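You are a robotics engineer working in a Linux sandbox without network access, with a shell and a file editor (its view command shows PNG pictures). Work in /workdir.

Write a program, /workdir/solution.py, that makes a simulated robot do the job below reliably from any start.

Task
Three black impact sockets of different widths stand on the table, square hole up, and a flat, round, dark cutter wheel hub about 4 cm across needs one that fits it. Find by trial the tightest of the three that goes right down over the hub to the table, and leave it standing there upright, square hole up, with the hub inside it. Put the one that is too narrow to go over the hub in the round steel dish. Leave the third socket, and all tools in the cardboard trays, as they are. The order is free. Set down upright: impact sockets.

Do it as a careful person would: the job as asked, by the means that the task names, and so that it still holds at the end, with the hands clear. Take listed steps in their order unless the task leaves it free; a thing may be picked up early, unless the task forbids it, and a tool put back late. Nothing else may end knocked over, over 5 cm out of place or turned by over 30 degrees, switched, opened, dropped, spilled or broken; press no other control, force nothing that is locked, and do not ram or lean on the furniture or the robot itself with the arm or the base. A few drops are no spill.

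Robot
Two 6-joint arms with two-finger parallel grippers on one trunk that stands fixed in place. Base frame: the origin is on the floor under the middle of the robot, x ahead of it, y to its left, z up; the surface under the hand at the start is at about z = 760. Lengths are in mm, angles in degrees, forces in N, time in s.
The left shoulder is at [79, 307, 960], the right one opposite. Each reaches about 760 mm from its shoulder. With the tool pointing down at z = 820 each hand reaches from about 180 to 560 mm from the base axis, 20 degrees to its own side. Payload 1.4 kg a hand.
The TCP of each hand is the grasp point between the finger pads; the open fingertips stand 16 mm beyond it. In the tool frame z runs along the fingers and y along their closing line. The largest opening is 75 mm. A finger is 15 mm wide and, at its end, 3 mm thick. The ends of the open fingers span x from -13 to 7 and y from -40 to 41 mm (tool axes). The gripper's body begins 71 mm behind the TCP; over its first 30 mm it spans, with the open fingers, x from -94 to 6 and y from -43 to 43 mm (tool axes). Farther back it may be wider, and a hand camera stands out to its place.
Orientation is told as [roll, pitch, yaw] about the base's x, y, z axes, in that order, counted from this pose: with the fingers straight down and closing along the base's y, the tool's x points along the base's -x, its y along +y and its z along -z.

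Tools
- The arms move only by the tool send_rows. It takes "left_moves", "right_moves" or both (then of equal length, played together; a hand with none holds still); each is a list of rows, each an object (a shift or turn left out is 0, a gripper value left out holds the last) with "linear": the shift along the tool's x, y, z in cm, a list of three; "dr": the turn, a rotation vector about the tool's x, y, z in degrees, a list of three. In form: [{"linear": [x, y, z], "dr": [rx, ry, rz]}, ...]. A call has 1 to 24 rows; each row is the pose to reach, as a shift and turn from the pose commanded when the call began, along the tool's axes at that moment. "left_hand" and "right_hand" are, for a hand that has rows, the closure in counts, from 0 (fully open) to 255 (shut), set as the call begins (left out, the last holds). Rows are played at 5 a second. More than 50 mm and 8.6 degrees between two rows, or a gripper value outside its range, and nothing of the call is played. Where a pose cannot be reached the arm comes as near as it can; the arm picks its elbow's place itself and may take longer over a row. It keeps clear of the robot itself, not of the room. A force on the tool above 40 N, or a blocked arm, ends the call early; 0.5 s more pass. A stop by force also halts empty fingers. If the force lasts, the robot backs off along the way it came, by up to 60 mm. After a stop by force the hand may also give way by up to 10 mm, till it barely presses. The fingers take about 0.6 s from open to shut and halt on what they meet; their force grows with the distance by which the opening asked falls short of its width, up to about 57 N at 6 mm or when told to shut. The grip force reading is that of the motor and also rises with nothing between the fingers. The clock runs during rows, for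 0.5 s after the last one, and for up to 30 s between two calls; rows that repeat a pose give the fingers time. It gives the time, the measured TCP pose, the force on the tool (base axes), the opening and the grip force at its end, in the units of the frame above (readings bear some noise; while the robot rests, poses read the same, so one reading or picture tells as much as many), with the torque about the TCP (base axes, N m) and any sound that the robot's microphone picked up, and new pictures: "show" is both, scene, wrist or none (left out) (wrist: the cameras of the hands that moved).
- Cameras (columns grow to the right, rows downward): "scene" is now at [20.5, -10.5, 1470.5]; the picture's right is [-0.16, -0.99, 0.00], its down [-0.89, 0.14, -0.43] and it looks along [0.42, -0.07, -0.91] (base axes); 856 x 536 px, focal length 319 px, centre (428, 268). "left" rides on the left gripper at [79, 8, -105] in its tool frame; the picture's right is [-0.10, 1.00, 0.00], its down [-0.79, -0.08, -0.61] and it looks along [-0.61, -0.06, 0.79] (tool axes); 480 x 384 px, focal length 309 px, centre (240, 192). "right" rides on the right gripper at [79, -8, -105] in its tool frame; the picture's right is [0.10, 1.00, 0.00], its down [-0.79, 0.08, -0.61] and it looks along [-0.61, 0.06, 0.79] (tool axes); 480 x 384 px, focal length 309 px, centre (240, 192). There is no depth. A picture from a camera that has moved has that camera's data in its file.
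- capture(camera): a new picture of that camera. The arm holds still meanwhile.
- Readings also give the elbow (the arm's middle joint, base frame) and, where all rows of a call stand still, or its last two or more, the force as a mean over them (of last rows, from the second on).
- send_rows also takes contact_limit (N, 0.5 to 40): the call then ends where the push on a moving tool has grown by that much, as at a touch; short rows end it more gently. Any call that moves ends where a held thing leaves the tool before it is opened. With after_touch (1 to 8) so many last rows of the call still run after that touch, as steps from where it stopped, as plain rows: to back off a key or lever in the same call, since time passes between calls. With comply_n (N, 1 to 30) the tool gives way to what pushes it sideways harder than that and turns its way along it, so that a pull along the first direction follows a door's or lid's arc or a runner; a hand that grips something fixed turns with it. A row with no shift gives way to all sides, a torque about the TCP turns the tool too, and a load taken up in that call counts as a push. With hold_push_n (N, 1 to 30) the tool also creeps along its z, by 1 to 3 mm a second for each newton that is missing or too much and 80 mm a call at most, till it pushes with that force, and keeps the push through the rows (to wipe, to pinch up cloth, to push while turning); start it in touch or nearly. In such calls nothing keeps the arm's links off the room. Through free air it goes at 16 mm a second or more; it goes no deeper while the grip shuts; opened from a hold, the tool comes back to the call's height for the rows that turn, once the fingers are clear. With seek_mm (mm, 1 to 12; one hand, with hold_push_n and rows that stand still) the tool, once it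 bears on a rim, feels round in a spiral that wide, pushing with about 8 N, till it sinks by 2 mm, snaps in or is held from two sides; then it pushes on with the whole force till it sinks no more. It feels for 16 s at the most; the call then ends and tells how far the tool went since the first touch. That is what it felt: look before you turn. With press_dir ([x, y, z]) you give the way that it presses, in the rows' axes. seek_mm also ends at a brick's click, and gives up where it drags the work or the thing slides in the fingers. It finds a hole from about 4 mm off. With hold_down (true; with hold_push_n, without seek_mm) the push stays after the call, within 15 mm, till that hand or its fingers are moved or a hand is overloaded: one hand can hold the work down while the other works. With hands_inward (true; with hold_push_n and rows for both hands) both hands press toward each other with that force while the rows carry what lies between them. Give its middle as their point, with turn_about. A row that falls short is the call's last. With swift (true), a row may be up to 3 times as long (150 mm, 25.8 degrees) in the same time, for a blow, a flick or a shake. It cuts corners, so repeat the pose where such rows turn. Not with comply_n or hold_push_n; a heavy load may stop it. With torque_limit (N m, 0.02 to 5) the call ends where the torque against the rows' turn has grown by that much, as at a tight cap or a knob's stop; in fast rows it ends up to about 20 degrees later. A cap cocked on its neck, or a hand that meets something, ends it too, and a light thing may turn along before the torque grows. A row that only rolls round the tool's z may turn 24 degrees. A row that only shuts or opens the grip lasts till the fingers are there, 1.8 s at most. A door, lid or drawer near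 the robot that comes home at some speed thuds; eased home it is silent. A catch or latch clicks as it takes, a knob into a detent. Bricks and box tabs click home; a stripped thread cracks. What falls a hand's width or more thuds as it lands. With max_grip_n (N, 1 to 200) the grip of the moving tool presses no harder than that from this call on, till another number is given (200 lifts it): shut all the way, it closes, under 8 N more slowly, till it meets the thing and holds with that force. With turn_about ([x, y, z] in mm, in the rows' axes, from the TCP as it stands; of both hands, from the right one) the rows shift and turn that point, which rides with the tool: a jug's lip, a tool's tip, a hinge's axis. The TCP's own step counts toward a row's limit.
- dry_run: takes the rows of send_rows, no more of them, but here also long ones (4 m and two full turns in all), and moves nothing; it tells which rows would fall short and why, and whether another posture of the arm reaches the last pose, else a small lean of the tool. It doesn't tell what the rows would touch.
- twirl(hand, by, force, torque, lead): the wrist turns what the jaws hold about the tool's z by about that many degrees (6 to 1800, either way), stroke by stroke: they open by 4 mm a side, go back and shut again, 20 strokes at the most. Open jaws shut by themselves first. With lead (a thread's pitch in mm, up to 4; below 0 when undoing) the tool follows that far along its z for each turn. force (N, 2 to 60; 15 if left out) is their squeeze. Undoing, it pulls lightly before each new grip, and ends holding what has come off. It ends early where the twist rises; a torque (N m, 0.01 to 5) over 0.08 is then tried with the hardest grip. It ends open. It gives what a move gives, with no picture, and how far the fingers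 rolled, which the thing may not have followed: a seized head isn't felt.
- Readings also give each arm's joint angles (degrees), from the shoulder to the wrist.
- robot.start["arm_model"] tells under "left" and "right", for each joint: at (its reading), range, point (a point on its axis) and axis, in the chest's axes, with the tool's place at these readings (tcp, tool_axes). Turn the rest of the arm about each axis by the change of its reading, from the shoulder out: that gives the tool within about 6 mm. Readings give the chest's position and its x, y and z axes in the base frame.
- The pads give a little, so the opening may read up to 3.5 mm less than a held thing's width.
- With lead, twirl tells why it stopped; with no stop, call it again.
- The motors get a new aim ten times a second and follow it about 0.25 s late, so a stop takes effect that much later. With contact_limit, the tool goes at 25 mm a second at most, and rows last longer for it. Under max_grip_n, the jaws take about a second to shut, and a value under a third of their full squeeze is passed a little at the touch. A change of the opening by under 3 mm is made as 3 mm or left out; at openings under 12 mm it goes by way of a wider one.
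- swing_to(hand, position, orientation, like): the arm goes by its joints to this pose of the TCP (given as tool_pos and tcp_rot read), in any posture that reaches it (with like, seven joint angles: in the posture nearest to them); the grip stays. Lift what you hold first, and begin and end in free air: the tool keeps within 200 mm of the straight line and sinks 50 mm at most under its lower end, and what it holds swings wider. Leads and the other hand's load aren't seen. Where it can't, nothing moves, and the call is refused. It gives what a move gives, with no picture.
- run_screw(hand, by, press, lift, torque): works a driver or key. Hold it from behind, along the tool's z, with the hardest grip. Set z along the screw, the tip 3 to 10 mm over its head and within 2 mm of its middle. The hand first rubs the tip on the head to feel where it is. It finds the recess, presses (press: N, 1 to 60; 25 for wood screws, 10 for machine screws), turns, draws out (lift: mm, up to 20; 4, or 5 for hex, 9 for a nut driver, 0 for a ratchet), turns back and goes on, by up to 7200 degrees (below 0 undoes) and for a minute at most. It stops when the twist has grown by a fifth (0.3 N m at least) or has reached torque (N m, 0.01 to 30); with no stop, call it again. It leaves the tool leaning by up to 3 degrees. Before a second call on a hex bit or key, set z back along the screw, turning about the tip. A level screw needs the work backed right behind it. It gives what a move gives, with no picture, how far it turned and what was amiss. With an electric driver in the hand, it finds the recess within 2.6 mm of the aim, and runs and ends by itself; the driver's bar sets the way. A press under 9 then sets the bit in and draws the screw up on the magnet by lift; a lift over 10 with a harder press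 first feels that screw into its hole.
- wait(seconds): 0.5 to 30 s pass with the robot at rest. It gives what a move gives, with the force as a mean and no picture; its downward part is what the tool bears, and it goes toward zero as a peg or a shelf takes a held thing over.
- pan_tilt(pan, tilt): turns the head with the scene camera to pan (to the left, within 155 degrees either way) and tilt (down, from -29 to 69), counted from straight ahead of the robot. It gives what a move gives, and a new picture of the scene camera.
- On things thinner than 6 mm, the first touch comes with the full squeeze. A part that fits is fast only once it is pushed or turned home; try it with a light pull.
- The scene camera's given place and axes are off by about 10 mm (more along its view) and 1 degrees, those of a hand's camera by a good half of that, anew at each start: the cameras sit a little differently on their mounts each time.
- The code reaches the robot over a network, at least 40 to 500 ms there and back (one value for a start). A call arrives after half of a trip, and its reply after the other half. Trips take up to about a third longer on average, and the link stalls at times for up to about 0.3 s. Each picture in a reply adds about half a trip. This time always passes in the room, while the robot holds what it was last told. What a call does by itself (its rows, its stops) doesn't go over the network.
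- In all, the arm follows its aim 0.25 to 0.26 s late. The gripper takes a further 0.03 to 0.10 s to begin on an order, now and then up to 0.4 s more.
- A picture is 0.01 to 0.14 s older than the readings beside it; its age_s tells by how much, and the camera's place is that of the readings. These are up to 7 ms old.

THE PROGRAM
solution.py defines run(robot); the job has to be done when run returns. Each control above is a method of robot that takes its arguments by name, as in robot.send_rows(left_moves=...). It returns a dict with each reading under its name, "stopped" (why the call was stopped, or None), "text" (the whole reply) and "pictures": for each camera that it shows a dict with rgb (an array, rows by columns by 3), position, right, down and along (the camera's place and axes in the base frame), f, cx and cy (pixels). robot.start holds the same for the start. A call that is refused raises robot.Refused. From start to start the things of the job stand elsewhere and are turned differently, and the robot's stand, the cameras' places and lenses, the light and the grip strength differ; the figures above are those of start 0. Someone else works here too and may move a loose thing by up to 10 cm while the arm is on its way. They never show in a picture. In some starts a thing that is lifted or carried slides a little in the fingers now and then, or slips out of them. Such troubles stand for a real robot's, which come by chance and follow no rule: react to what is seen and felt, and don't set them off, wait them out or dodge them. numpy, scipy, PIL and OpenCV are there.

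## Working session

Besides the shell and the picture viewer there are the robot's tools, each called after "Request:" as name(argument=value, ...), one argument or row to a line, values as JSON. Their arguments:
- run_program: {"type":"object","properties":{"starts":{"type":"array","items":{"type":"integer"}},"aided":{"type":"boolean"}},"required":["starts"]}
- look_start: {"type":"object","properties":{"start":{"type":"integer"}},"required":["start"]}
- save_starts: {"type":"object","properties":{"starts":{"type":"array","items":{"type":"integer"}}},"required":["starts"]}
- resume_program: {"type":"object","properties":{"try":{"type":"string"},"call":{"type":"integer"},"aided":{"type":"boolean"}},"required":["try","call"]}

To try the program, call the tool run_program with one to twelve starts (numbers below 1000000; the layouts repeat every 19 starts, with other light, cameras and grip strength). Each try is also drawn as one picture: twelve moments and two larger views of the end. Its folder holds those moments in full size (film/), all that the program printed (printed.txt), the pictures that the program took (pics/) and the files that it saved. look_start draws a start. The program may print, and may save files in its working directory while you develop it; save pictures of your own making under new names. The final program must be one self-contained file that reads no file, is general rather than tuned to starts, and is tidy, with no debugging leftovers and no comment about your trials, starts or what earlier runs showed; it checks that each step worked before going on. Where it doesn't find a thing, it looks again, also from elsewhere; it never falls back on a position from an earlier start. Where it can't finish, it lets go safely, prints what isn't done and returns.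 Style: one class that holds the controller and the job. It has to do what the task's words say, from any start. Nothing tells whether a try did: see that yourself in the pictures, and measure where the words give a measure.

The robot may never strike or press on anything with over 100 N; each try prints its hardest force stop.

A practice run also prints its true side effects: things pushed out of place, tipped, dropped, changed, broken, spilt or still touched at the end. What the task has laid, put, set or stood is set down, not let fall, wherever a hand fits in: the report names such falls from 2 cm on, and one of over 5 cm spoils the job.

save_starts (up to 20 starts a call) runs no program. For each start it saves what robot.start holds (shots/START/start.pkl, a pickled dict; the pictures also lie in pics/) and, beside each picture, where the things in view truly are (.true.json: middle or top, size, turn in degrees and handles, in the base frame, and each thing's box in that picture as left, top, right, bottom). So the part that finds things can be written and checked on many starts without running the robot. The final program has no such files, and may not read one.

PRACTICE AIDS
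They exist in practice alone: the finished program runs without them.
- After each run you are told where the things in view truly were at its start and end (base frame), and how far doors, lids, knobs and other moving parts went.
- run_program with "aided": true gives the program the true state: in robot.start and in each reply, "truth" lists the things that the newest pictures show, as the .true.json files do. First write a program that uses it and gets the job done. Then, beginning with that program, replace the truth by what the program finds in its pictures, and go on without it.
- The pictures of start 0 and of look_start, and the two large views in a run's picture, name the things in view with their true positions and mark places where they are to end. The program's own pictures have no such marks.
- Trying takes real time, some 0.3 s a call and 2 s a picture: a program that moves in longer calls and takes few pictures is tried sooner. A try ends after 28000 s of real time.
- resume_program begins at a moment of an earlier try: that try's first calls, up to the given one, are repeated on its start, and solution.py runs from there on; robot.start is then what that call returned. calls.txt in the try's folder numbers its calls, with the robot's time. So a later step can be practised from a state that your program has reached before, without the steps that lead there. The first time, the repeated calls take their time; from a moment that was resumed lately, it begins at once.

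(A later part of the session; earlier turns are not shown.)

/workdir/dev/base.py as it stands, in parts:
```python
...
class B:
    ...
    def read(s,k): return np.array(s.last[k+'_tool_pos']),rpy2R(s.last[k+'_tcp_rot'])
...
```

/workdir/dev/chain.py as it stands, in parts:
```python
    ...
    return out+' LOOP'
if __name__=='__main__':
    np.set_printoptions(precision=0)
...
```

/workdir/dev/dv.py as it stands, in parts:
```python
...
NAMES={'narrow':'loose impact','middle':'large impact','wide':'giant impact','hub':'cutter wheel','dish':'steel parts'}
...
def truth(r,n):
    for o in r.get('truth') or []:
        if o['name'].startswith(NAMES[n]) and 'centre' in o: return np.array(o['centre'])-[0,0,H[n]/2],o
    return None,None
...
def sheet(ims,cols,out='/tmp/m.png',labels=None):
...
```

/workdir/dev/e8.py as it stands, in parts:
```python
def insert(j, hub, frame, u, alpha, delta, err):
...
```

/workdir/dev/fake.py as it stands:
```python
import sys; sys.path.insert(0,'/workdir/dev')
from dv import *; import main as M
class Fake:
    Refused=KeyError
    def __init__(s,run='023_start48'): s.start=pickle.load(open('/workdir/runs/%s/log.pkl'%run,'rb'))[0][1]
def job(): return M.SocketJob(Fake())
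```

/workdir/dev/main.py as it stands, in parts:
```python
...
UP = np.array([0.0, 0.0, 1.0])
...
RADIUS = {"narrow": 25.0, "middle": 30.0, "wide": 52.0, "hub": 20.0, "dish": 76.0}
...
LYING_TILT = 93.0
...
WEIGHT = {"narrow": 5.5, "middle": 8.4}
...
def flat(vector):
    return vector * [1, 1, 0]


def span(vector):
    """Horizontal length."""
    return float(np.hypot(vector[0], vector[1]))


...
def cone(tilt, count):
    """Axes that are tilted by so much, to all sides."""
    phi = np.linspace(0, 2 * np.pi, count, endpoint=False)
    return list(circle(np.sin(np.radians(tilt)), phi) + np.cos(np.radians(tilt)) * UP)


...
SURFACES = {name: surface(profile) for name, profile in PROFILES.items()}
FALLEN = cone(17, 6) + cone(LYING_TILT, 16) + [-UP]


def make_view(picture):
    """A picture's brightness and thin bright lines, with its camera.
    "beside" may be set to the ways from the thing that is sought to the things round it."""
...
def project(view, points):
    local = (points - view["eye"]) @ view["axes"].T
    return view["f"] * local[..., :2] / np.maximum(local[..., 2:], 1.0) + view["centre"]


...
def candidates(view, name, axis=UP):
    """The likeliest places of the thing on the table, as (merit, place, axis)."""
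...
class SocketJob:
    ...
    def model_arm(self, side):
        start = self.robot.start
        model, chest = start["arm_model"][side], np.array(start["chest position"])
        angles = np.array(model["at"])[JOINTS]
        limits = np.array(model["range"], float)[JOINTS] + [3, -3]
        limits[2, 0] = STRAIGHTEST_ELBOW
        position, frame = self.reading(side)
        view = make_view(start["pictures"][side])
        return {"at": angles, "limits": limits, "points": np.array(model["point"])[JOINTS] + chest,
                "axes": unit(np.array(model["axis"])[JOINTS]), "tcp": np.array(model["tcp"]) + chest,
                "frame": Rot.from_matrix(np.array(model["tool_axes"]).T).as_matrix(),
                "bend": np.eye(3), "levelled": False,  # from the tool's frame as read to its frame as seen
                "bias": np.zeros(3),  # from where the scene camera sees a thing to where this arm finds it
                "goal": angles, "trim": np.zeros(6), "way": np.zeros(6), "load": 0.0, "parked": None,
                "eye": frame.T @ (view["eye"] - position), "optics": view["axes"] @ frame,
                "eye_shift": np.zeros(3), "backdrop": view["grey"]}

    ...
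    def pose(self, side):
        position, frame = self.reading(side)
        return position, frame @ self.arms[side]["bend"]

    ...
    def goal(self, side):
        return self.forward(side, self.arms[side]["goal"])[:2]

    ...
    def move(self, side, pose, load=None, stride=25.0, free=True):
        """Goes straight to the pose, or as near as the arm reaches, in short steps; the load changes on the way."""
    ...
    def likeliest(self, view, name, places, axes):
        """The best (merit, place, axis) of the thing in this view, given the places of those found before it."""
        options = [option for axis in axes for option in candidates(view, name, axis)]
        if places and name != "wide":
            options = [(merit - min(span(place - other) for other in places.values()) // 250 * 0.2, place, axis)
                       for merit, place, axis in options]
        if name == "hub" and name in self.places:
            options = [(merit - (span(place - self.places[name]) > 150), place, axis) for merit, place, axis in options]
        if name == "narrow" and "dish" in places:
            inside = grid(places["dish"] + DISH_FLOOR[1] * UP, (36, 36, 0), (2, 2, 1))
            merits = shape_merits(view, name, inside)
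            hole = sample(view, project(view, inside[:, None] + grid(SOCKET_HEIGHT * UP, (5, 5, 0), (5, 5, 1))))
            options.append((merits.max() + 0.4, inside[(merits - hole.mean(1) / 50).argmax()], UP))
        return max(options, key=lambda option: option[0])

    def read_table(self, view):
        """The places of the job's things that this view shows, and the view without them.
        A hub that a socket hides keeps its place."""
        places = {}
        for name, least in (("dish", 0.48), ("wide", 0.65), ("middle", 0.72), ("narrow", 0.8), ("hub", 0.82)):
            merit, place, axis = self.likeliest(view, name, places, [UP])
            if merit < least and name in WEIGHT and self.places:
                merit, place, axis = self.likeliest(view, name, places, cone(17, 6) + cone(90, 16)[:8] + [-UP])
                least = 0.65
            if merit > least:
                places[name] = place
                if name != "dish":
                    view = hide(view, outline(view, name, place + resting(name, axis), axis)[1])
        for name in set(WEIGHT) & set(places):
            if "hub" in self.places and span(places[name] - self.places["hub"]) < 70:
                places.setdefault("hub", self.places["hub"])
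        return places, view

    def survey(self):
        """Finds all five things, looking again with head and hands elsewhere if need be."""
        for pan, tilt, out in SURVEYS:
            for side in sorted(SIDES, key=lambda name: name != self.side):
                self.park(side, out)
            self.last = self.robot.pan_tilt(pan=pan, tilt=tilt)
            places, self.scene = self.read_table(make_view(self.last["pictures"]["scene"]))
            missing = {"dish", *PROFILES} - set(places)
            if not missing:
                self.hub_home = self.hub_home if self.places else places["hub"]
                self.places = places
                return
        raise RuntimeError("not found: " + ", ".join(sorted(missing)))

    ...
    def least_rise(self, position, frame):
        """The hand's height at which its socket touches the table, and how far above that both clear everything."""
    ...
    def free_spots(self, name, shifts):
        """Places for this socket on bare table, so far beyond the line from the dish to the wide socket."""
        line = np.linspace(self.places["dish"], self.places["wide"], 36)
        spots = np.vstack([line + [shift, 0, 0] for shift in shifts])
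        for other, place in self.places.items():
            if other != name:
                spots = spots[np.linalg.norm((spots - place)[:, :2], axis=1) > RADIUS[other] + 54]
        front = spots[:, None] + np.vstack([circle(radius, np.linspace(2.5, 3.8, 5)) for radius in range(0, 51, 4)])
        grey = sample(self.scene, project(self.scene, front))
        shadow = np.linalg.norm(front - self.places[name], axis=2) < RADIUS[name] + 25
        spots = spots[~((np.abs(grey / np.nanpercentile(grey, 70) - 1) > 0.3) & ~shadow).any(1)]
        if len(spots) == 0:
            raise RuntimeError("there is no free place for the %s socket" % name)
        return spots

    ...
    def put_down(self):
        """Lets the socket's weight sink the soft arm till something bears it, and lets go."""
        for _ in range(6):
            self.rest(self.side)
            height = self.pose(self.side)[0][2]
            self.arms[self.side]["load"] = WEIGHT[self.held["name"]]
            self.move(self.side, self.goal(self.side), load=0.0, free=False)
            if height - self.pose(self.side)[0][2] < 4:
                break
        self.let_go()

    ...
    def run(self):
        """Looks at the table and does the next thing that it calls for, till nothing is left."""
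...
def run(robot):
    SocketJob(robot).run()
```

View /tmp/m.png

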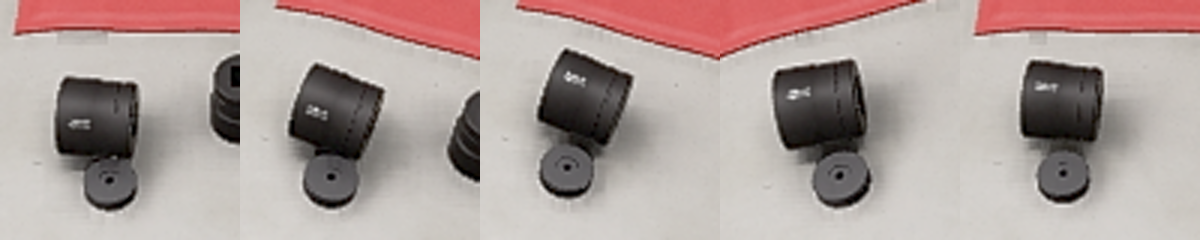

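```bash
cd /workdir; python - <<'EOF'
s=open('/workdir/dev/main.py').read()
def rep(a,b):
    global s
    assert s.count(a)==1,a
    s=s.replace(a,b)
rep('''        for name, least in (("dish", 0.48), ("wide", 0.65), ("middle", 0.72), ("narrow", 0.8), ("hub", 0.82)):
            merit, place, axis = self.likeliest(view, name, places, [UP])
            if merit < least and name in WEIGHT and self.places:
                merit, place, axis = self.likeliest(view, name, places, cone(17, 6) + cone(90, 16)[:8] + [-UP])
                least = 0.65
            if merit > least:
''','''        for name, least, axes in SEARCHES:
            fallen = len(axes) > 1
            if name in places or (fallen and not self.places):
                continue
            merit, place, axis = self.likeliest(view, name, places, axes)
            if merit > (0.52 if fallen and span(place - self.places["hub"]) < 100 else least):
''')
rep('''FALLEN = cone(17, 6) + cone(LYING_TILT, 16) + [-UP]
''','''FALLEN = cone(17, 6) + cone(LYING_TILT, 16) + [-UP]
# What the scene camera looks for, in turn: (thing, least merit, axes). From afar a socket's ends look alike.
SEARCHES = [("dish", 0.48, [UP]), ("wide", 0.65, [UP]), ("middle", 0.72, [UP]), ("narrow", 0.8, [UP]),
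            ("middle", 0.65, FALLEN[:14] + [-UP]), ("narrow", 0.65, FALLEN[:14] + [-UP]), ("hub", 0.82, [UP])]
''')
rep('''        """Lets the socket's weight sink the soft arm till something bears it, and lets go."""
''','''        """Lowers the socket where it is, lets its weight sink the soft arm till something bears it, and lets go."""
        position, frame = self.goal(self.side)
        for height in np.arange(position[2] - 10, self.least_rise(position, frame)[0] - 5, -10):
            if self.pose(self.side)[0][2] - self.goal(self.side)[0][2] < 12:
                self.move(self.side, (flat(position) + height * UP, frame), free=False)
''')
open('/workdir/dev/main.py','w').write(s)
EOF
cat > dev/surveybench.py <<'EOF'
import sys; sys.path.insert(0,'/workdir/dev')
from fake import *; from multiprocessing import Pool
cv2.setNumThreads(1)
def one(run):
    try: L=pickle.load(open(run+'/log.pkl','rb'))
    except Exception: return []
    T={}; out=[]; seen=[]; j=job()
    for i,(t,r) in enumerate(L):
        for n in NAMES:
            p,o=truth(r,n)
            if p is not None: T[n]=(p,o.get('tilt',0))
        if r.get('call')!='pan_tilt' or len(T)<5: continue
        odd=max(T[n][1] for n in ('narrow','middle'))>5 or any(8<M.span(T[n][0]-T['hub'][0])<80 for n in ('narrow','middle'))
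        key=np.r_[T['narrow'][0],T['middle'][0],r['kw']['pan']]
        if j.places and (not odd or any(np.abs(key-k).max()<4 for k in seen)): continue
        seen.append(key); P,_=j.read_table(M.make_view(r['pictures']['scene']))
        if 'dish' in P and 'wide' in P:
            b=(P['dish']-T['dish'][0]+P['wide']-T['wide'][0])/2; e={n:round(M.span(P[n]-T[n][0]-b)) if n in P else None for n in ('narrow','middle','hub')}
        else: e={'dish':None}
        if not j.places and len(P)==5: j.places=P
        out.append((any(v is None or v>18 for v in e.values()),'%s %d pan %d tilts %s %s'%(run.split('/')[-1],i,r['kw']['pan'],[T[n][1] for n in ('narrow','middle')],e)))
    return out
if __name__=='__main__':
    R=sum(Pool(2).map(one,sorted(glob.glob('/workdir/runs/03[1-9]*')+glob.glob('/workdir/runs/04[4-9]*')),1),[])
    print(len(R)); [print(l) for b,l in R if b]
EOF
export OMP_NUM_THREADS=1; time python dev/surveybench.py
```

```text
98
032_start46 4 pan 0 tilts [0, 20] {'narrow': 2, 'middle': None, 'hub': None}
032_start46 27 pan 0 tilts [0, 20] {'narrow': 2, 'middle': None, 'hub': None}
033_start49 4 pan 0 tilts [0, 14] {'narrow': 5, 'middle': None, 'hub': None}
035_start7 4 pan 0 tilts [94, 0] {'narrow': 28, 'middle': 1, 'hub': 2}
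037_start21 708 pan 20 tilts [94, 0] {'narrow': 2, 'middle': 2, 'hub': 19}
038_start21 76 pan 0 tilts [94, 0] {'narrow': None, 'middle': 2, 'hub': 2}
038_start21 134 pan 0 tilts [94, 0] {'narrow': None, 'middle': 2, 'hub': 2}
038_start21 192 pan 0 tilts [94, 0] {'narrow': None, 'middle': 2, 'hub': 2}
039_start5 94 pan 0 tilts [0, 92] {'narrow': 2, 'middle': None, 'hub': 2}
039_start5 99 pan 20 tilts [0, 92] {'narrow': 2, 'middle': None, 'hub': 2}
039_start5 100 pan -20 tilts [0, 92] {'narrow': 2, 'middle': None, 'hub': 1}
044_start76 441 pan 0 tilts [0, 92] {'narrow': 4, 'middle': None, 'hub': None}
044_start76 446 pan 20 tilts [0, 92] {'narrow': 6, 'middle': None, 'hub': None}
044_start76 447 pan -20 tilts [0, 92] {'narrow': 4, 'middle': None, 'hub': None}
real	3m40.730s
user	6m51.615s
sys	0m0.993s
```

```bash
cd /workdir; python - <<'EOF'
import sys; sys.path.insert(0,'/workdir/dev')
from fake import *
L=pickle.load(open('/workdir/runs/044_start76/log.pkl','rb')); j=job()
P=[i for i,(t,r) in enumerate(L) if r.get('call')=='pan_tilt']; print(P[:12]); ims=[]
j.places,_=j.read_table(M.make_view(L[P[0]][1]['pictures']['scene']))
for i in P[:3]+[441,446]:
    p=L[i][1]['pictures']['scene']; v=M.make_view(p); c=M.project(v,np.array([456,-46,780.])).astype(int)
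    a=(255*(np.array(p['rgb'])/255.)**.6).astype('uint8')[c[1]-40:c[1]+40,c[0]-40:c[0]+40]; ims.append(cv2.resize(a,None,fx=3,fy=3,interpolation=cv2.INTER_CUBIC))
    pl,v2=j.read_table(v)
    print(i,list(pl),[(round(m,2),p.round()) for m,p,a in M.candidates(v2,'hub')[:3]])
sheet(ims,5)
EOF
```

```text
[11, 31, 103, 206, 234, 262, 306, 345, 441, 446, 447, 452]
11 ['dish', 'wide', 'middle', 'narrow', 'hub'] [(np.float64(0.61), array([ 531., -574.,  760.])), (np.float64(0.61), array([ 548., -517.,  760.])), (np.float64(0.48), array([ 710., -640.,  760.]))]
31 ['dish', 'wide', 'middle', 'narrow', 'hub'] [(np.float64(0.62), array([ 548., -517.,  760.])), (np.float64(0.6), array([ 532., -573.,  760.])), (np.float64(0.48), array([ 711., -639.,  760.]))]
103 ['dish', 'wide', 'narrow', 'middle', 'hub'] [(np.float64(0.62), array([ 549., -517.,  760.])), (np.float64(0.6), array([ 531., -574.,  760.])), (np.float64(0.47), array([ 711., -639.,  760.]))]
441 ['dish', 'wide', 'narrow'] [(np.float64(0.98), array([458., -33., 760.])), (np.float64(0.61), array([ 548., -517.,  760.])), (np.float64(0.6), array([ 531., -574.,  760.]))]
446 ['dish', 'wide', 'narrow'] [(np.float64(0.99), array([454., -36., 760.])), (np.float64(0.55), array([ 547., -520.,  760.])), (np.float64(0.52), array([ 528., -578.,  760.]))]
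```

View /tmp/m.png

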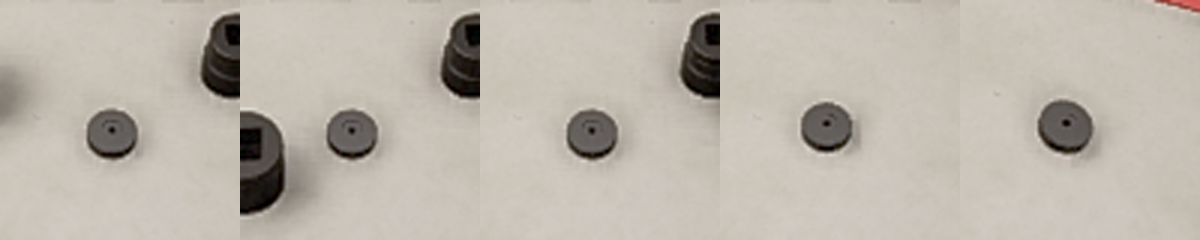

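```bash
cd /workdir; python - <<'EOF'
s=open('/workdir/dev/main.py').read()
def rep(a,b):
    global s
    assert s.count(a)==1,a
    s=s.replace(a,b)
rep('''        if places and name != "wide":
            options = [(merit - min(span(place - other) for other in places.values()) // 250 * 0.2, place, axis)
                       for merit, place, axis in options]
        if name == "hub" and name in self.places:
            options = [(merit - (span(place - self.places[name]) > 150), place, axis) for merit, place, axis in options]
''','''        if name == "hub" and name in self.places:
            options = [(merit - (span(place - self.places[name]) > 150), place, axis) for merit, place, axis in options]
        elif places and name != "wide":
            options = [(merit - min(span(place - other) for other in places.values()) // 250 * 0.2, place, axis)
                       for merit, place, axis in options]
''')
open('/workdir/dev/main.py','w').write(s)
EOF
grep -n pan_tilt runs/044_start76/calls.txt | sed -n 4,6p; (cat dev/main.py dev/wrap.py; echo "ORIG='044_start73'; ROUNDS=12; STATE={'too_narrow':True,'dished':True}") > solution.py
```

```text
206:206 236.6 s pan_tilt
234:234 278.1 s pan_tilt
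262:262 319.3 s pan_tilt
```

Request:
resume_program(
  try="044_start73",
  call=214,
  aided=true,
)

```text
start 73: the program ran to its end; ended at 517 s after 181 calls; force stops 0; side effects: none; picture: runs/045_start73/film.png
truly, at the start (base frame, mm): large impact socket middle [540.0, 170.0, 788.0], turned -90.0 degrees; cutter wheel hub middle [500.0, 50.0, 767.0], turned -90.0 degrees; loose impact socket middle [560.0, -50.0, 788.0], turned -90.0 degrees; giant impact socket middle [500.0, 320.0, 802.0], turned -90.0 degrees; steel parts dish middle [510.0, -200.0, 781.0], turned -90.0 degrees; coin middle [630.0, -140.0, 761.0], turned -90.0 degrees; lot ticket middle [680.0, -230.0, 760.0], turned -90.0 degrees
truly, at the end (base frame, mm): large impact socket middle [507.0, 55.0, 788.0], turned 163.0 degrees; loose impact socket middle [519.0, -196.0, 802.0], turned -94.0 degrees; dish top [510.0, -200.0, 774.0], turned -90.0 degrees; giant impact socket middle [500.0, 320.0, 802.0], turned -90.0 degrees; steel flat bar middle [450.0, -520.0, 764.0], turned -90.0 degrees; vice jaw middle [375.0, -710.0, 830.0], slid to 0.0 (shut 0.0, open 80.0); vice screw bar middle [301.0, -710.0, 806.0], turned to 0.0 degrees (shut 0.0, open 200.0); steel parts dish middle [510.0, -200.0, 781.0], turned -90.0 degrees; oil sprayer trigger middle [623.0, -730.0, 985.0], turned to -0.0 degrees (shut 0.0, open 20.0); oily rag middle [669.0, -483.0, 761.0], its own corners [[551.0, -363.0, 761.0], [550.0, -601.0, 761.0], [783.0, -606.0, 761.0], [790.0, -366.0, 761.0]], 100% lying open; steel bench block middle [670.0, 350.0, 771.0], turned -90.0 degrees
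truly, parts that move: vice jaw slides from 0 (shut) to 80 (open) mm: 0 at the start, 0 to 0 on the way, 0 at the end; vice screw bar turns from 0 (shut) to 200 (open) degrees: 0 at the start, 0 to 0 on the way, 0 at the end; oil sprayer trigger turns from 0 (shut) to 20 (open) degrees: -0 at the start, -0 to -0 on the way, -0 at the end; pliers handle turns from 0 (shut) to 32 (open) degrees: 1.2 at the start, 0.8 to 1.2 on the way, 1.2 at the end; cash box key turns from 0 (shut) to 90 (open) degrees: 0 at the start, 0 to 0 on the way, 0 at the end
Done: the narrowest socket stands in the dish, the next one over the hub.
```

```bash
cd /workdir; (cat dev/main.py dev/wrap.py; echo "ORIG='044_start76'; ROUNDS=12; STATE={'too_narrow':True,'dished':True}") > solution.py
```

```text
(no output)
```

Request:
resume_program(
  try="044_start76",
  call=206,
  aided=true,
)

```text
start 76: the program ran to its end; ended at 565 s after 277 calls; force stops 0; side effects: none; picture: runs/046_start76/film.png
truly, at the start (base frame, mm): large impact socket middle [490.0, 70.0, 788.0], turned -90.0 degrees; cutter wheel hub middle [450.0, -50.0, 767.0], turned -90.0 degrees; loose impact socket middle [510.0, -150.0, 788.0], turned -90.0 degrees; dish top [460.0, -300.0, 774.0], turned -90.0 degrees; giant impact socket middle [450.0, 220.0, 802.0], turned -90.0 degrees; steel parts dish middle [460.0, -300.0, 781.0], turned -90.0 degrees; coin middle [580.0, -240.0, 761.0], turned -90.0 degrees; steel bench block middle [620.0, 250.0, 771.0], turned -90.0 degrees; lot ticket middle [630.0, -330.0, 760.0], turned -90.0 degrees; flat screwdriver middle [695.0, 590.0, 776.0], turned 0.0 degrees; chrome socket middle [700.0, 390.0, 780.0], turned -90.0 degrees
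truly, at the end (base frame, mm): large impact socket middle [459.0, -47.0, 788.0], turned 64.0 degrees; loose impact socket middle [458.0, -296.0, 802.0], turned -147.0 degrees; dish top [459.0, -303.0, 774.0], turned -89.0 degrees; giant impact socket middle [450.0, 220.0, 802.0], turned -90.0 degrees; steel parts dish middle [459.0, -303.0, 781.0], turned -89.0 degrees; steel flat bar middle [400.0, -620.0, 764.0], turned -90.0 degrees; lot ticket middle [630.0, -330.0, 760.0], turned -90.0 degrees; coin middle [580.0, -240.0, 761.0], turned -90.0 degrees; oily rag middle [619.0, -583.0, 761.0], its own corners [[501.0, -463.0, 761.0], [500.0, -701.0, 761.0], [733.0, -706.0, 761.0], [740.0, -466.0, 761.0]], 100% lying open; vice jaw middle [325.0, -810.0, 830.0], slid to 0.0 (shut 0.0, open 80.0); steel bench block middle [620.0, 250.0, 771.0], turned -90.0 degrees; flat screwdriver middle [695.0, 590.0, 776.0], turned 0.0 degrees; chrome socket middle [700.0, 390.0, 780.0], turned -90.0 degrees
truly, parts that move: pliers handle turns from 0 (shut) to 32 (open) degrees: 0.8 at the start, 0.8 to 1.2 on the way, 0.8 at the end; cash box key turns from 0 (shut) to 90 (open) degrees: 0 at the start, 0 to 0 on the way, 0 at the end; vice jaw slides from 0 (shut) to 80 (open) mm: 0 at the start, 0 to 0 on the way, 0 at the end
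Done: the narrowest socket stands in the dish, the next one over the hub.
```

```bash
cd /workdir; python - <<'EOF'
s=open('/workdir/dev/main.py').read()
def rep(a,b):
    global s
    assert s.count(a)==1,a
    s=s.replace(a,b)
rep('''        for other, place in self.places.items():
            if other != name:
                spots = spots[np.linalg.norm((spots - place)[:, :2], axis=1) > RADIUS[other] + 54]
        front = spots''','''        front = spots''')
rep('''        spots = spots[~((np.abs(grey / np.nanpercentile(grey, 70) - 1) > 0.3) & ~shadow).any(1)]
''','''        spots = spots[~((np.abs(grey / np.nanpercentile(grey, 65) - 1) > 0.3) & ~shadow).any(1)]
        for other, place in self.places.items():
            if other != name:
                spots = spots[np.linalg.norm((spots - place)[:, :2], axis=1) > RADIUS[other] + 54]
''')
open('/workdir/dev/main.py','w').write(s)
import ast,re,collections
t=ast.parse(s); names=collections.Counter(re.findall(r'\w+',s))
for n in ast.walk(t):
    if isinstance(n,ast.FunctionDef):
        if names[n.name]<2: print('unused def',n.name)
        src=collections.Counter(x.id for x in ast.walk(n) if isinstance(x,ast.Name) and isinstance(x.ctx,ast.Load))
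        for x in ast.walk(n):
            if isinstance(x,ast.Name) and isinstance(x.ctx,ast.Store) and x.id!='_' and not src[x.id]: print('unused var',n.name,x.id)
        for a in n.args.args:
            if a.arg!='self' and not src[a.arg]: print('unused arg',n.name,a.arg)
for n in t.body:
    if isinstance(n,ast.Assign):
        for x in ast.walk(n.targets[0]):
            if isinstance(x,ast.Name) and names[x.id]<2: print('unused const',x.id)
EOF
awk 'length>120{print FILENAME":"NR": "length}' dev/main.py; cat > /tmp/t3.py <<'EOF'
import sys; sys.path.insert(0,'/workdir/dev')
from fake import *
j=job(); out=[]
for run in sorted(glob.glob('/workdir/runs/04[23]*')):
    L=pickle.load(open(run+'/log.pkl','rb')); r=[r for t,r in L if r.get('call')=='pan_tilt'][0]
    j.places={}; j.places,j.scene=j.read_table(M.make_view(r['pictures']['scene'])); row=[]
    for n in ('narrow','middle'):
        for sh in ((-42,-20,20),(-64,),(-110,)):
            try: row.append(len(j.free_spots(n,sh)))
            except RuntimeError: row.append(0)
    out.append(' '.join(map(str,row)))
print(' | '.join(out))
EOF
python /tmp/t3.py
```

```text
unused def __init__
14 16 0 24 16 0 | 13 16 0 25 16 0 | 13 16 0 23 16 0 | 14 16 0 25 16 0 | 13 16 0 25 16 0 | 15 16 0 26 16 0 | 15 16 0 26 16 0 | 14 16 0 25 16 0 | 14 16 0 25 16 0 | 14 16 0 25 16 0 | 13 16 0 25 16 0 | 13 16 0 23 16 0 | 14 16 0 25 16 0 | 14 16 0 25 16 0 | 13 16 0 25 16 0 | 14 16 0 24 16 0 | 14 16 0 24 16 0 | 13 16 0 23 16 0 | 14 16 0 24 16 0 | 13 16 0 23 16 0
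```

```bash
cd /workdir; cp dev/main.py dev/main_v11.py; cp dev/main.py solution.py
```

```text
(no output)
```

Request:
run_program(
  starts=[200,201,202,203,204,205,206,207,208,209],
)

```text
start 200: the program ran to its end; ended at 224 s after 267 calls; force stops 0; side effects: none; picture: runs/047_start200/film.png
truly, at the start (base frame, mm): large impact socket middle [540.0, 70.0, 788.0], turned -90.0 degrees; cutter wheel hub middle [500.0, -50.0, 767.0], turned -90.0 degrees; loose impact socket middle [560.0, -150.0, 788.0], turned -90.0 degrees; dish top [510.0, -300.0, 774.0], turned -90.0 degrees; giant impact socket middle [500.0, 220.0, 802.0], turned -90.0 degrees; steel parts dish middle [510.0, -300.0, 781.0], turned -90.0 degrees; coin middle [630.0, -240.0, 761.0], turned -90.0 degrees
truly, at the end (base frame, mm): large impact socket middle [505.0, -47.0, 788.0], turned -88.0 degrees; loose impact socket middle [514.0, -297.0, 802.0], turned -106.0 degrees; dish top [510.0, -300.0, 774.0], turned -90.0 degrees; giant impact socket middle [500.0, 220.0, 802.0], turned -90.0 degrees; steel parts dish middle [510.0, -300.0, 781.0], turned -90.0 degrees; steel flat bar middle [450.0, -620.0, 764.0], turned -90.0 degrees; vice jaw middle [375.0, -810.0, 830.0], slid to 0.0 (shut 0.0, open 80.0); vice screw bar middle [301.0, -810.0, 806.0], turned to 0.0 degrees (shut 0.0, open 200.0); coin middle [630.0, -240.0, 761.0], turned -90.0 degrees
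truly, parts that move: vice jaw slides from 0 (shut) to 80 (open) mm: 0 at the start, 0 to 0 on the way, 0 at the end; vice screw bar turns from 0 (shut) to 200 (open) degrees: 0 at the start, 0 to 0 on the way, 0 at the end; pliers handle turns from 0 (shut) to 32 (open) degrees: 1.2 at the start, 0.8 to 1.2 on the way, 0.8 at the end
Starting over: the middle socket is not where it was
Starting over: the socket left the fingers
Done: the narrowest socket stands in the dish, the next one over the hub.

start 201: the program ran to its end; ended at 237 s after 213 calls; force stops 0; side effects: none; picture: runs/047_start201/film.png
truly, at the start (base frame, mm): large impact socket middle [540.0, 70.0, 788.0], turned -90.0 degrees; cutter wheel hub middle [500.0, -50.0, 767.0], turned -90.0 degrees; loose impact socket middle [560.0, -150.0, 788.0], turned -90.0 degrees; dish top [510.0, -300.0, 774.0], turned -90.0 degrees; giant impact socket middle [500.0, 220.0, 802.0], turned -90.0 degrees; steel parts dish middle [510.0, -300.0, 781.0], turned -90.0 degrees; coin middle [630.0, -240.0, 761.0], turned -90.0 degrees
truly, at the end (base frame, mm): large impact socket middle [513.0, -45.0, 788.0], turned -102.0 degrees; loose impact socket middle [509.0, -294.0, 802.0], turned -42.0 degrees; dish top [510.0, -300.0, 774.0], turned -90.0 degrees; giant impact socket middle [500.0, 220.0, 802.0], turned -90.0 degrees; steel flat bar middle [450.0, -620.0, 764.0], turned -90.0 degrees; steel parts dish middle [510.0, -300.0, 781.0], turned -90.0 degrees; vice jaw middle [375.0, -810.0, 830.0], slid to 0.0 (shut 0.0, open 80.0)
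truly, parts that move: pliers handle turns from 0 (shut) to 32 (open) degrees: 1.2 at the start, 0.8 to 1.2 on the way, 0.8 at the end; vice jaw slides from 0 (shut) to 80 (open) mm: 0 at the start, 0 to 0 on the way, 0 at the end
Starting over: the narrow socket is not where it was
Done: the narrowest socket stands in the dish, the next one over the hub.

start 202: the program ran to its end; ended at 263 s after 231 calls; force stops 0; side effects: none; picture: runs/047_start202/film.png
truly, at the start (base frame, mm): large impact socket middle [540.0, 120.0, 788.0], turned -90.0 degrees; cutter wheel hub middle [500.0, 0.0, 767.0], turned -90.0 degrees; loose impact socket middle [560.0, -100.0, 788.0], turned -90.0 degrees; giant impact socket middle [500.0, 270.0, 802.0], turned -90.0 degrees; steel parts dish middle [510.0, -250.0, 781.0], turned -90.0 degrees; coin middle [630.0, -190.0, 761.0], turned -90.0 degrees
truly, at the end (base frame, mm): large impact socket middle [514.0, 5.0, 788.0], turned -105.0 degrees; loose impact socket middle [501.0, -245.0, 802.0], turned -41.0 degrees; giant impact socket middle [500.0, 270.0, 802.0], turned -90.0 degrees; steel flat bar middle [450.0, -570.0, 764.0], turned -90.0 degrees; steel parts dish middle [510.0, -250.0, 781.0], turned -90.0 degrees; vice jaw middle [375.0, -760.0, 830.0], slid to 0.0 (shut 0.0, open 80.0); vice screw bar middle [301.0, -760.0, 806.0], turned to 0.0 degrees (shut 0.0, open 200.0); oily rag middle [669.0, -533.0, 761.0], its own corners [[551.0, -413.0, 761.0], [550.0, -651.0, 761.0], [783.0, -656.0, 761.0], [790.0, -416.0, 761.0]], 100% lying open
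truly, parts that move: vice jaw slides from 0 (shut) to 80 (open) mm: 0 at the start, 0 to 0 on the way, 0 at the end; vice screw bar turns from 0 (shut) to 200 (open) degrees: 0 at the start, 0 to 0 on the way, 0 at the end; pliers handle turns from 0 (shut) to 32 (open) degrees: 1.2 at the start, 0.8 to 1.2 on the way, 0.8 at the end; cash box key turns from 0 (shut) to 90 (open) degrees: 0 at the start, 0 to 0 on the way, 0 at the end
Starting over: the socket left the fingers
Done: the narrowest socket stands in the dish, the next one over the hub.

start 203: the program ran to its end; ended at 223 s after 211 calls; force stops 0; side effects: none; picture: runs/047_start203/film.png
truly, at the start (base frame, mm): large impact socket middle [540.0, 220.0, 788.0], turned -90.0 degrees; cutter wheel hub middle [500.0, 100.0, 767.0], turned -90.0 degrees; loose impact socket middle [560.0, 0.0, 788.0], turned -90.0 degrees; dish top [510.0, -150.0, 774.0], turned -90.0 degrees; giant impact socket middle [500.0, 370.0, 802.0], turned -90.0 degrees; steel parts dish middle [510.0, -150.0, 781.0], turned -90.0 degrees; coin middle [630.0, -90.0, 761.0], turned -90.0 degrees; steel flat bar middle [450.0, -470.0, 764.0], turned -90.0 degrees; lot ticket middle [680.0, -180.0, 760.0], turned -90.0 degrees
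truly, at the end (base frame, mm): large impact socket middle [518.0, 93.0, 788.0], turned -103.0 degrees; loose impact socket middle [513.0, -159.0, 802.0], turned -104.0 degrees; dish top [510.0, -150.0, 774.0], turned -90.0 degrees; giant impact socket middle [500.0, 370.0, 802.0], turned -90.0 degrees; steel flat bar middle [450.0, -470.0, 764.0], turned -90.0 degrees; vice jaw middle [375.0, -660.0, 830.0], slid to 0.0 (shut 0.0, open 80.0); vice screw bar middle [301.0, -660.0, 806.0], turned to 0.0 degrees (shut 0.0, open 200.0); oil sprayer trigger middle [623.0, -680.0, 985.0], turned to -0.0 degrees (shut 0.0, open 20.0); steel bench block middle [670.0, 400.0, 771.0], turned -90.0 degrees; steel parts dish middle [510.0, -150.0, 781.0], turned -90.0 degrees; oily rag middle [669.0, -433.0, 761.0], its own corners [[551.0, -313.0, 761.0], [550.0, -551.0, 761.0], [783.0, -556.0, 761.0], [790.0, -316.0, 761.0]], 100% lying open; oil sprayer middle [660.0, -680.0, 895.0], turned 0.0 degrees
truly, parts that move: vice jaw slides from 0 (shut) to 80 (open) mm: 0 at the start, 0 to 0 on the way, 0 at the end; vice screw bar turns from 0 (shut) to 200 (open) degrees: 0 at the start, 0 to 0 on the way, 0 at the end; oil sprayer trigger turns from 0 (shut) to 20 (open) degrees: -0 at the start, -0 to -0 on the way, -0 at the end; pliers handle turns from 0 (shut) to 32 (open) degrees: 1.2 at the start, 1.2 to 1.2 on the way, 1.2 at the end
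Done: the narrowest socket stands in the dish, the next one over the hub.

start 204: the program ran to its end; ended at 222 s after 218 calls; force stops 0; side effects: none; picture: runs/047_start204/film.png
truly, at the start (base frame, mm): large impact socket middle [540.0, 120.0, 788.0], turned -90.0 degrees; cutter wheel hub middle [500.0, 0.0, 767.0], turned -90.0 degrees; loose impact socket middle [560.0, -100.0, 788.0], turned -90.0 degrees; dish top [510.0, -250.0, 774.0], turned -90.0 degrees; giant impact socket middle [500.0, 270.0, 802.0], turned -90.0 degrees; steel parts dish middle [510.0, -250.0, 781.0], turned -90.0 degrees; coin middle [630.0, -190.0, 761.0], turned -90.0 degrees; lot ticket middle [680.0, -280.0, 760.0], turned -90.0 degrees; steel flat bar middle [450.0, -570.0, 764.0], turned -90.0 degrees
truly, at the end (base frame, mm): large impact socket middle [508.0, 3.0, 788.0], turned -102.0 degrees; loose impact socket middle [514.0, -249.0, 802.0], turned -82.0 degrees; dish top [510.0, -250.0, 774.0], turned -90.0 degrees; giant impact socket middle [500.0, 270.0, 802.0], turned -90.0 degrees; steel flat bar middle [450.0, -570.0, 764.0], turned -90.0 degrees; steel parts dish middle [510.0, -250.0, 781.0], turned -90.0 degrees; vice jaw middle [375.0, -760.0, 830.0], slid to 0.0 (shut 0.0, open 80.0); vice screw bar middle [301.0, -760.0, 806.0], turned to 0.0 degrees (shut 0.0, open 200.0); oily rag middle [669.0, -533.0, 761.0], its own corners [[551.0, -413.0, 761.0], [550.0, -651.0, 761.0], [783.0, -656.0, 761.0], [790.0, -416.0, 761.0]], 100% lying open
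truly, parts that move: vice jaw slides from 0 (shut) to 80 (open) mm: 0 at the start, 0 to 0 on the way, 0 at the end; vice screw bar turns from 0 (shut) to 200 (open) degrees: 0 at the start, 0 to 0 on the way, 0 at the end; cash box key turns from 0 (shut) to 90 (open) degrees: 0 at the start, 0 to 0 on the way, 0 at the end; pliers handle turns from 0 (shut) to 32 (open) degrees: 1.2 at the start, 0.8 to 1.2 on the way, 0.8 at the end
Starting over: the narrow socket is not where it was
Done: the narrowest socket stands in the dish, the next one over the hub.

start 205: the program ran to its end; ended at 485 s after 378 calls; force stops 0; side effects: none; picture: runs/047_start205/film.png
truly, at the start (base frame, mm): large impact socket middle [640.0, 170.0, 788.0], turned -90.0 degrees; cutter wheel hub middle [600.0, 50.0, 767.0], turned -90.0 degrees; loose impact socket middle [660.0, -50.0, 788.0], turned -90.0 degrees; dish top [610.0, -200.0, 774.0], turned -90.0 degrees; giant impact socket middle [600.0, 320.0, 802.0], turned -90.0 degrees; steel parts dish middle [610.0, -200.0, 781.0], turned -90.0 degrees
truly, at the end (base frame, mm): large impact socket middle [611.0, 42.0, 788.0], turned -138.0 degrees; loose impact socket middle [608.0, -197.0, 802.0], turned -109.0 degrees; dish top [610.0, -200.0, 774.0], turned -90.0 degrees; giant impact socket middle [600.0, 320.0, 802.0], turned -90.0 degrees; steel flat bar middle [550.0, -520.0, 764.0], turned -90.0 degrees; vice screw bar middle [401.0, -710.0, 806.0], turned to 0.0 degrees (shut 0.0, open 200.0); vice jaw middle [475.0, -710.0, 830.0], slid to 0.0 (shut 0.0, open 80.0)
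truly, parts that move: vice screw bar turns from 0 (shut) to 200 (open) degrees: 0 at the start, 0 to 0 on the way, 0 at the end; vice jaw slides from 0 (shut) to 80 (open) mm: 0 at the start, 0 to 0 on the way, 0 at the end; oil sprayer trigger turns from 0 (shut) to 20 (open) degrees: -0 at the start, -0 to -0 on the way, -0 at the end; pliers handle turns from 0 (shut) to 32 (open) degrees: 1.2 at the start, 0.8 to 1.2 on the way, 1.2 at the end; spray bottle trigger turns from 0 (shut) to 20 (open) degrees: -0 at the start, -0 to -0 on the way, -0 at the end
Starting over: the narrow socket is not where it was
Starting over: the socket left the fingers
Starting over: the socket left the fingers
Done: the narrowest socket stands in the dish, the next one over the hub.

start 206: the program ran to its end; ended at 202 s after 191 calls; force stops 0; side effects: none; picture: runs/047_start206/film.png
truly, at the start (base frame, mm): large impact socket middle [540.0, 170.0, 788.0], turned -90.0 degrees; cutter wheel hub middle [500.0, 50.0, 767.0], turned -90.0 degrees; loose impact socket middle [560.0, -50.0, 788.0], turned -90.0 degrees; dish top [510.0, -200.0, 774.0], turned -90.0 degrees; giant impact socket middle [500.0, 320.0, 802.0], turned -90.0 degrees; steel parts dish middle [510.0, -200.0, 781.0], turned -90.0 degrees; coin middle [630.0, -140.0, 761.0], turned -90.0 degrees
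truly, at the end (base frame, mm): large impact socket middle [508.0, 52.0, 788.0], turned -103.0 degrees; loose impact socket middle [505.0, -204.0, 802.0], turned -94.0 degrees; dish top [510.0, -200.0, 774.0], turned -90.0 degrees; giant impact socket middle [500.0, 320.0, 802.0], turned -90.0 degrees; steel flat bar middle [450.0, -520.0, 764.0], turned -90.0 degrees; vice jaw middle [375.0, -710.0, 830.0], slid to 0.0 (shut 0.0, open 80.0); vice screw bar middle [301.0, -710.0, 806.0], turned to 0.0 degrees (shut 0.0, open 200.0); steel parts dish middle [510.0, -200.0, 781.0], turned -90.0 degrees; oil sprayer trigger middle [623.0, -730.0, 985.0], turned to -0.0 degrees (shut 0.0, open 20.0); oily rag middle [669.0, -483.0, 761.0], its own corners [[551.0, -363.0, 761.0], [550.0, -601.0, 761.0], [783.0, -606.0, 761.0], [790.0, -366.0, 761.0]], 100% lying open; steel bench block middle [670.0, 350.0, 771.0], turned -90.0 degrees
truly, parts that move: oil sprayer trigger turns from 0 (shut) to 20 (open) degrees: -0 at the start, -0 to -0 on the way, -0 at the end; vice jaw slides from 0 (shut) to 80 (open) mm: 0 at the start, 0 to 0 on the way, 0 at the end; vice screw bar turns from 0 (shut) to 200 (open) degrees: 0 at the start, 0 to 0 on the way, 0 at the end; pliers handle turns from 0 (shut) to 32 (open) degrees: 1.2 at the start, 1.2 to 1.2 on the way, 1.2 at the end; cash box key turns from 0 (shut) to 90 (open) degrees: 0 at the start, 0 to 0 on the way, 0 at the end
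Done: the narrowest socket stands in the dish, the next one over the hub.

start 207: the program ran to its end; ended at 307 s after 257 calls; force stops 0; side effects: none; picture: runs/047_start207/film.png
truly, at the start (base frame, mm): large impact socket middle [540.0, 70.0, 788.0], turned -90.0 degrees; cutter wheel hub middle [500.0, -50.0, 767.0], turned -90.0 degrees; loose impact socket middle [560.0, -150.0, 788.0], turned -90.0 degrees; dish top [510.0, -300.0, 774.0], turned -90.0 degrees; giant impact socket middle [500.0, 220.0, 802.0], turned -90.0 degrees; steel parts dish middle [510.0, -300.0, 781.0], turned -90.0 degrees; coin middle [630.0, -240.0, 761.0], turned -90.0 degrees; lot ticket middle [680.0, -330.0, 760.0], turned -90.0 degrees; steel flat bar middle [450.0, -620.0, 764.0], turned -90.0 degrees
truly, at the end (base frame, mm): large impact socket middle [506.0, -47.0, 788.0], turned -99.0 degrees; cutter wheel hub middle [507.0, -46.0, 767.0], turned -91.0 degrees; loose impact socket middle [514.0, -292.0, 802.0], turned -134.0 degrees; dish top [510.0, -300.0, 774.0], turned -90.0 degrees; giant impact socket middle [500.0, 220.0, 802.0], turned -90.0 degrees; steel parts dish middle [510.0, -300.0, 781.0], turned -90.0 degrees; steel flat bar middle [450.0, -620.0, 764.0], turned -90.0 degrees; vice jaw middle [376.0, -810.0, 830.0], slid to 0.0 (shut 0.0, open 80.0); vice screw bar middle [301.0, -810.0, 806.0], turned to 0.0 degrees (shut 0.0, open 200.0); coin middle [630.0, -240.0, 761.0], turned -90.0 degrees
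truly, parts that move: vice jaw slides from 0 (shut) to 80 (open) mm: 0 at the start, 0 to 0 on the way, 0 at the end; vice screw bar turns from 0 (shut) to 200 (open) degrees: 0 at the start, 0 to 0 on the way, 0 at the end; cash box key turns from 0 (shut) to 90 (open) degrees: 0 at the start, 0 to 0 on the way, 0 at the end; pliers handle turns from 0 (shut) to 32 (open) degrees: 1.2 at the start, 0.8 to 1.2 on the way, 1.2 at the end
Starting over: the narrow socket is not where it was
Starting over: the socket left the fingers
Done: the narrowest socket stands in the dish, the next one over the hub.

start 208: the program ran to its end; ended at 581 s after 337 calls; force stops 0; side effects: none; picture: runs/047_start208/film.png
truly, at the start (base frame, mm): large impact socket middle [490.0, 120.0, 788.0], turned -90.0 degrees; cutter wheel hub middle [450.0, 0.0, 767.0], turned -90.0 degrees; loose impact socket middle [510.0, -100.0, 788.0], turned -90.0 degrees; dish top [460.0, -250.0, 774.0], turned -90.0 degrees; giant impact socket middle [450.0, 270.0, 802.0], turned -90.0 degrees; steel parts dish middle [460.0, -250.0, 781.0], turned -90.0 degrees; coin middle [580.0, -190.0, 761.0], turned -90.0 degrees; steel bench block middle [620.0, 300.0, 771.0], turned -90.0 degrees; lot ticket middle [630.0, -280.0, 760.0], turned -90.0 degrees
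truly, at the end (base frame, mm): large impact socket middle [490.0, 120.0, 788.0], turned -90.0 degrees; cutter wheel hub middle [450.0, 0.0, 767.0], turned -90.0 degrees; loose impact socket middle [510.0, -100.0, 788.0], turned -90.0 degrees; dish top [460.0, -250.0, 774.0], turned -90.0 degrees; giant impact socket middle [450.0, 270.0, 802.0], turned -90.0 degrees; steel flat bar middle [400.0, -570.0, 764.0], turned -90.0 degrees; vice jaw middle [325.0, -760.0, 830.0], slid to 0.0 (shut 0.0, open 80.0); oil sprayer trigger middle [573.0, -780.0, 985.0], turned to -0.0 degrees (shut 0.0, open 20.0); oily rag middle [619.0, -533.0, 761.0], its own corners [[501.0, -413.0, 761.0], [500.0, -651.0, 761.0], [733.0, -656.0, 761.0], [740.0, -416.0, 761.0]], 100% lying open; steel parts dish middle [460.0, -250.0, 781.0], turned -90.0 degrees; oil sprayer middle [610.0, -780.0, 895.0], turned 0.0 degrees; flat screwdriver middle [695.0, 640.0, 776.0], turned 0.0 degrees
truly, parts that move: vice jaw slides from 0 (shut) to 80 (open) mm: 0 at the start, 0 to 0 on the way, 0 at the end; vice screw bar turns from 0 (shut) to 200 (open) degrees: 0 at the start, 0 to 0 on the way, 0 at the end; oil sprayer trigger turns from 0 (shut) to 20 (open) degrees: -0 at the start, -0 to -0 on the way, -0 at the end
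Starting over: not found: hub, middle, narrow, wide
Starting over: not found: hub, middle, narrow, wide
Starting over: not found: hub, middle, narrow, wide
Starting over: not found: hub, middle, narrow, wide
Starting over: not found: hub, middle, narrow, wide
Starting over: not found: hub, middle, narrow, wide
Starting over: not found: hub, middle, narrow, wide
Starting over: not found: hub, middle, narrow, wide
Starting over: not found: hub, middle, narrow, wide
Starting over: not found: hub, middle, narrow, wide
Starting over: not found: hub, middle, narrow, wide
Starting over: not found: hub, middle, narrow, wide
Starting over: not found: hub, middle, narrow, wide
Starting over: not found: hub, middle, narrow, wide
Starting over: not found: hub, middle, narrow, wide
Starting over: not found: hub, middle, narrow, wide
Starting over: not found: hub, middle, narrow, wide
Starting over: not found: hub, middle, narrow, wide
Starting over: not found: hub, middle, narrow, wide
Starting over: not found: hub, middle, narrow, wide
Starting over: not found: hub, middle, narrow, wide
Starting over: not found: hub, middle, narrow, wide
Starting over: not found: hub, middle, narrow, wide
Starting over: not found: hub, middle, narrow, wide
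Starting over: not found: hub, middle, narrow, wide
Starting over: not found: hub, middle, narrow, wide
Starting over: not found: hub, middle, narrow, wide
Starting over: not found: hub, middle, narrow, wide
Starting over: not found: hub, middle, narrow, wide
Starting over: not found: hub, middle, narrow, wide
Not done: the socket that is too narrow does not stand in the dish.
Not done: no socket stands over the hub.

start 209: the program ran to its end; ended at 255 s after 223 calls; force stops 0; side effects: none; picture: runs/047_start209/film.png
truly, at the start (base frame, mm): large impact socket middle [490.0, 70.0, 788.0], turned -90.0 degrees; cutter wheel hub middle [450.0, -50.0, 767.0], turned -90.0 degrees; loose impact socket middle [510.0, -150.0, 788.0], turned -90.0 degrees; dish top [460.0, -300.0, 774.0], turned -90.0 degrees; giant impact socket middle [450.0, 220.0, 802.0], turned -90.0 degrees; steel parts dish middle [460.0, -300.0, 781.0], turned -90.0 degrees; coin middle [580.0, -240.0, 761.0], turned -90.0 degrees; lot ticket middle [630.0, -330.0, 760.0], turned -90.0 degrees; steel bench block middle [620.0, 250.0, 771.0], turned -90.0 degrees; steel flat bar middle [400.0, -620.0, 764.0], turned -90.0 degrees; flat screwdriver middle [695.0, 590.0, 776.0], turned 0.0 degrees; chrome socket middle [700.0, 390.0, 780.0], turned -90.0 degrees
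truly, at the end (base frame, mm): large impact socket middle [459.0, -44.0, 788.0], turned -103.0 degrees; loose impact socket middle [472.0, -298.0, 802.0], turned -50.0 degrees; dish top [460.0, -300.0, 774.0], turned -90.0 degrees; giant impact socket middle [450.0, 220.0, 802.0], turned -90.0 degrees; steel parts dish middle [460.0, -300.0, 781.0], turned -90.0 degrees; steel flat bar middle [400.0, -620.0, 764.0], turned -90.0 degrees; lot ticket middle [630.0, -330.0, 760.0], turned -90.0 degrees; coin middle [580.0, -240.0, 761.0], turned -90.0 degrees; oily rag middle [619.0, -583.0, 761.0], its own corners [[501.0, -463.0, 761.0], [500.0, -701.0, 761.0], [733.0, -706.0, 761.0], [740.0, -466.0, 761.0]], 100% lying open; vice jaw middle [325.0, -810.0, 830.0], slid to 0.0 (shut 0.0, open 80.0); steel bench block middle [620.0, 250.0, 771.0], turned -90.0 degrees; flat screwdriver middle [695.0, 590.0, 776.0], turned 0.0 degrees; chrome socket middle [700.0, 390.0, 780.0], turned -90.0 degrees
truly, parts that move: vice jaw slides from 0 (shut) to 80 (open) mm: 0 at the start, 0 to 0 on the way, 0 at the end; vice screw bar turns from 0 (shut) to 200 (open) degrees: 0 at the start, 0 to 0 on the way, 0 at the end; pliers handle turns from 0 (shut) to 32 (open) degrees: 1.2 at the start, 0.8 to 1.2 on the way, 0.8 at the end
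Starting over: the narrow socket is not where it was
Done: the narrowest socket stands in the dish, the next one over the hub.
```

```bash
cd /workdir; ls runs/047_start208/pics | head -12; ls runs/047_start208/pics | wc -l; cat runs/047_start208/pics/$(ls runs/047_start208/pics | grep scene.json | sed -n 2p); cp runs/047_start208/pics/$(ls runs/047_start208/pics | grep 'scene.*g$' | sed -n 2p) /tmp/m.png
```

```text
000_left.json
000_left.png
000_right.json
000_right.png
000_scene.json
000_scene.png
014_scene.json
014_scene.png
020_scene.json
020_scene.png
021_scene.json
021_scene.png
186
{"position": [37.2, -0.1, 1479.9], "right": [-0.0007, -1.0, 0.0], "down": [-0.8186, 0.0006, -0.5743], "along": [0.5743, -0.0004, -0.8186], "f": 362.1, "cx": 428.0, "cy": 268.0, "age_s": 0.096}
```

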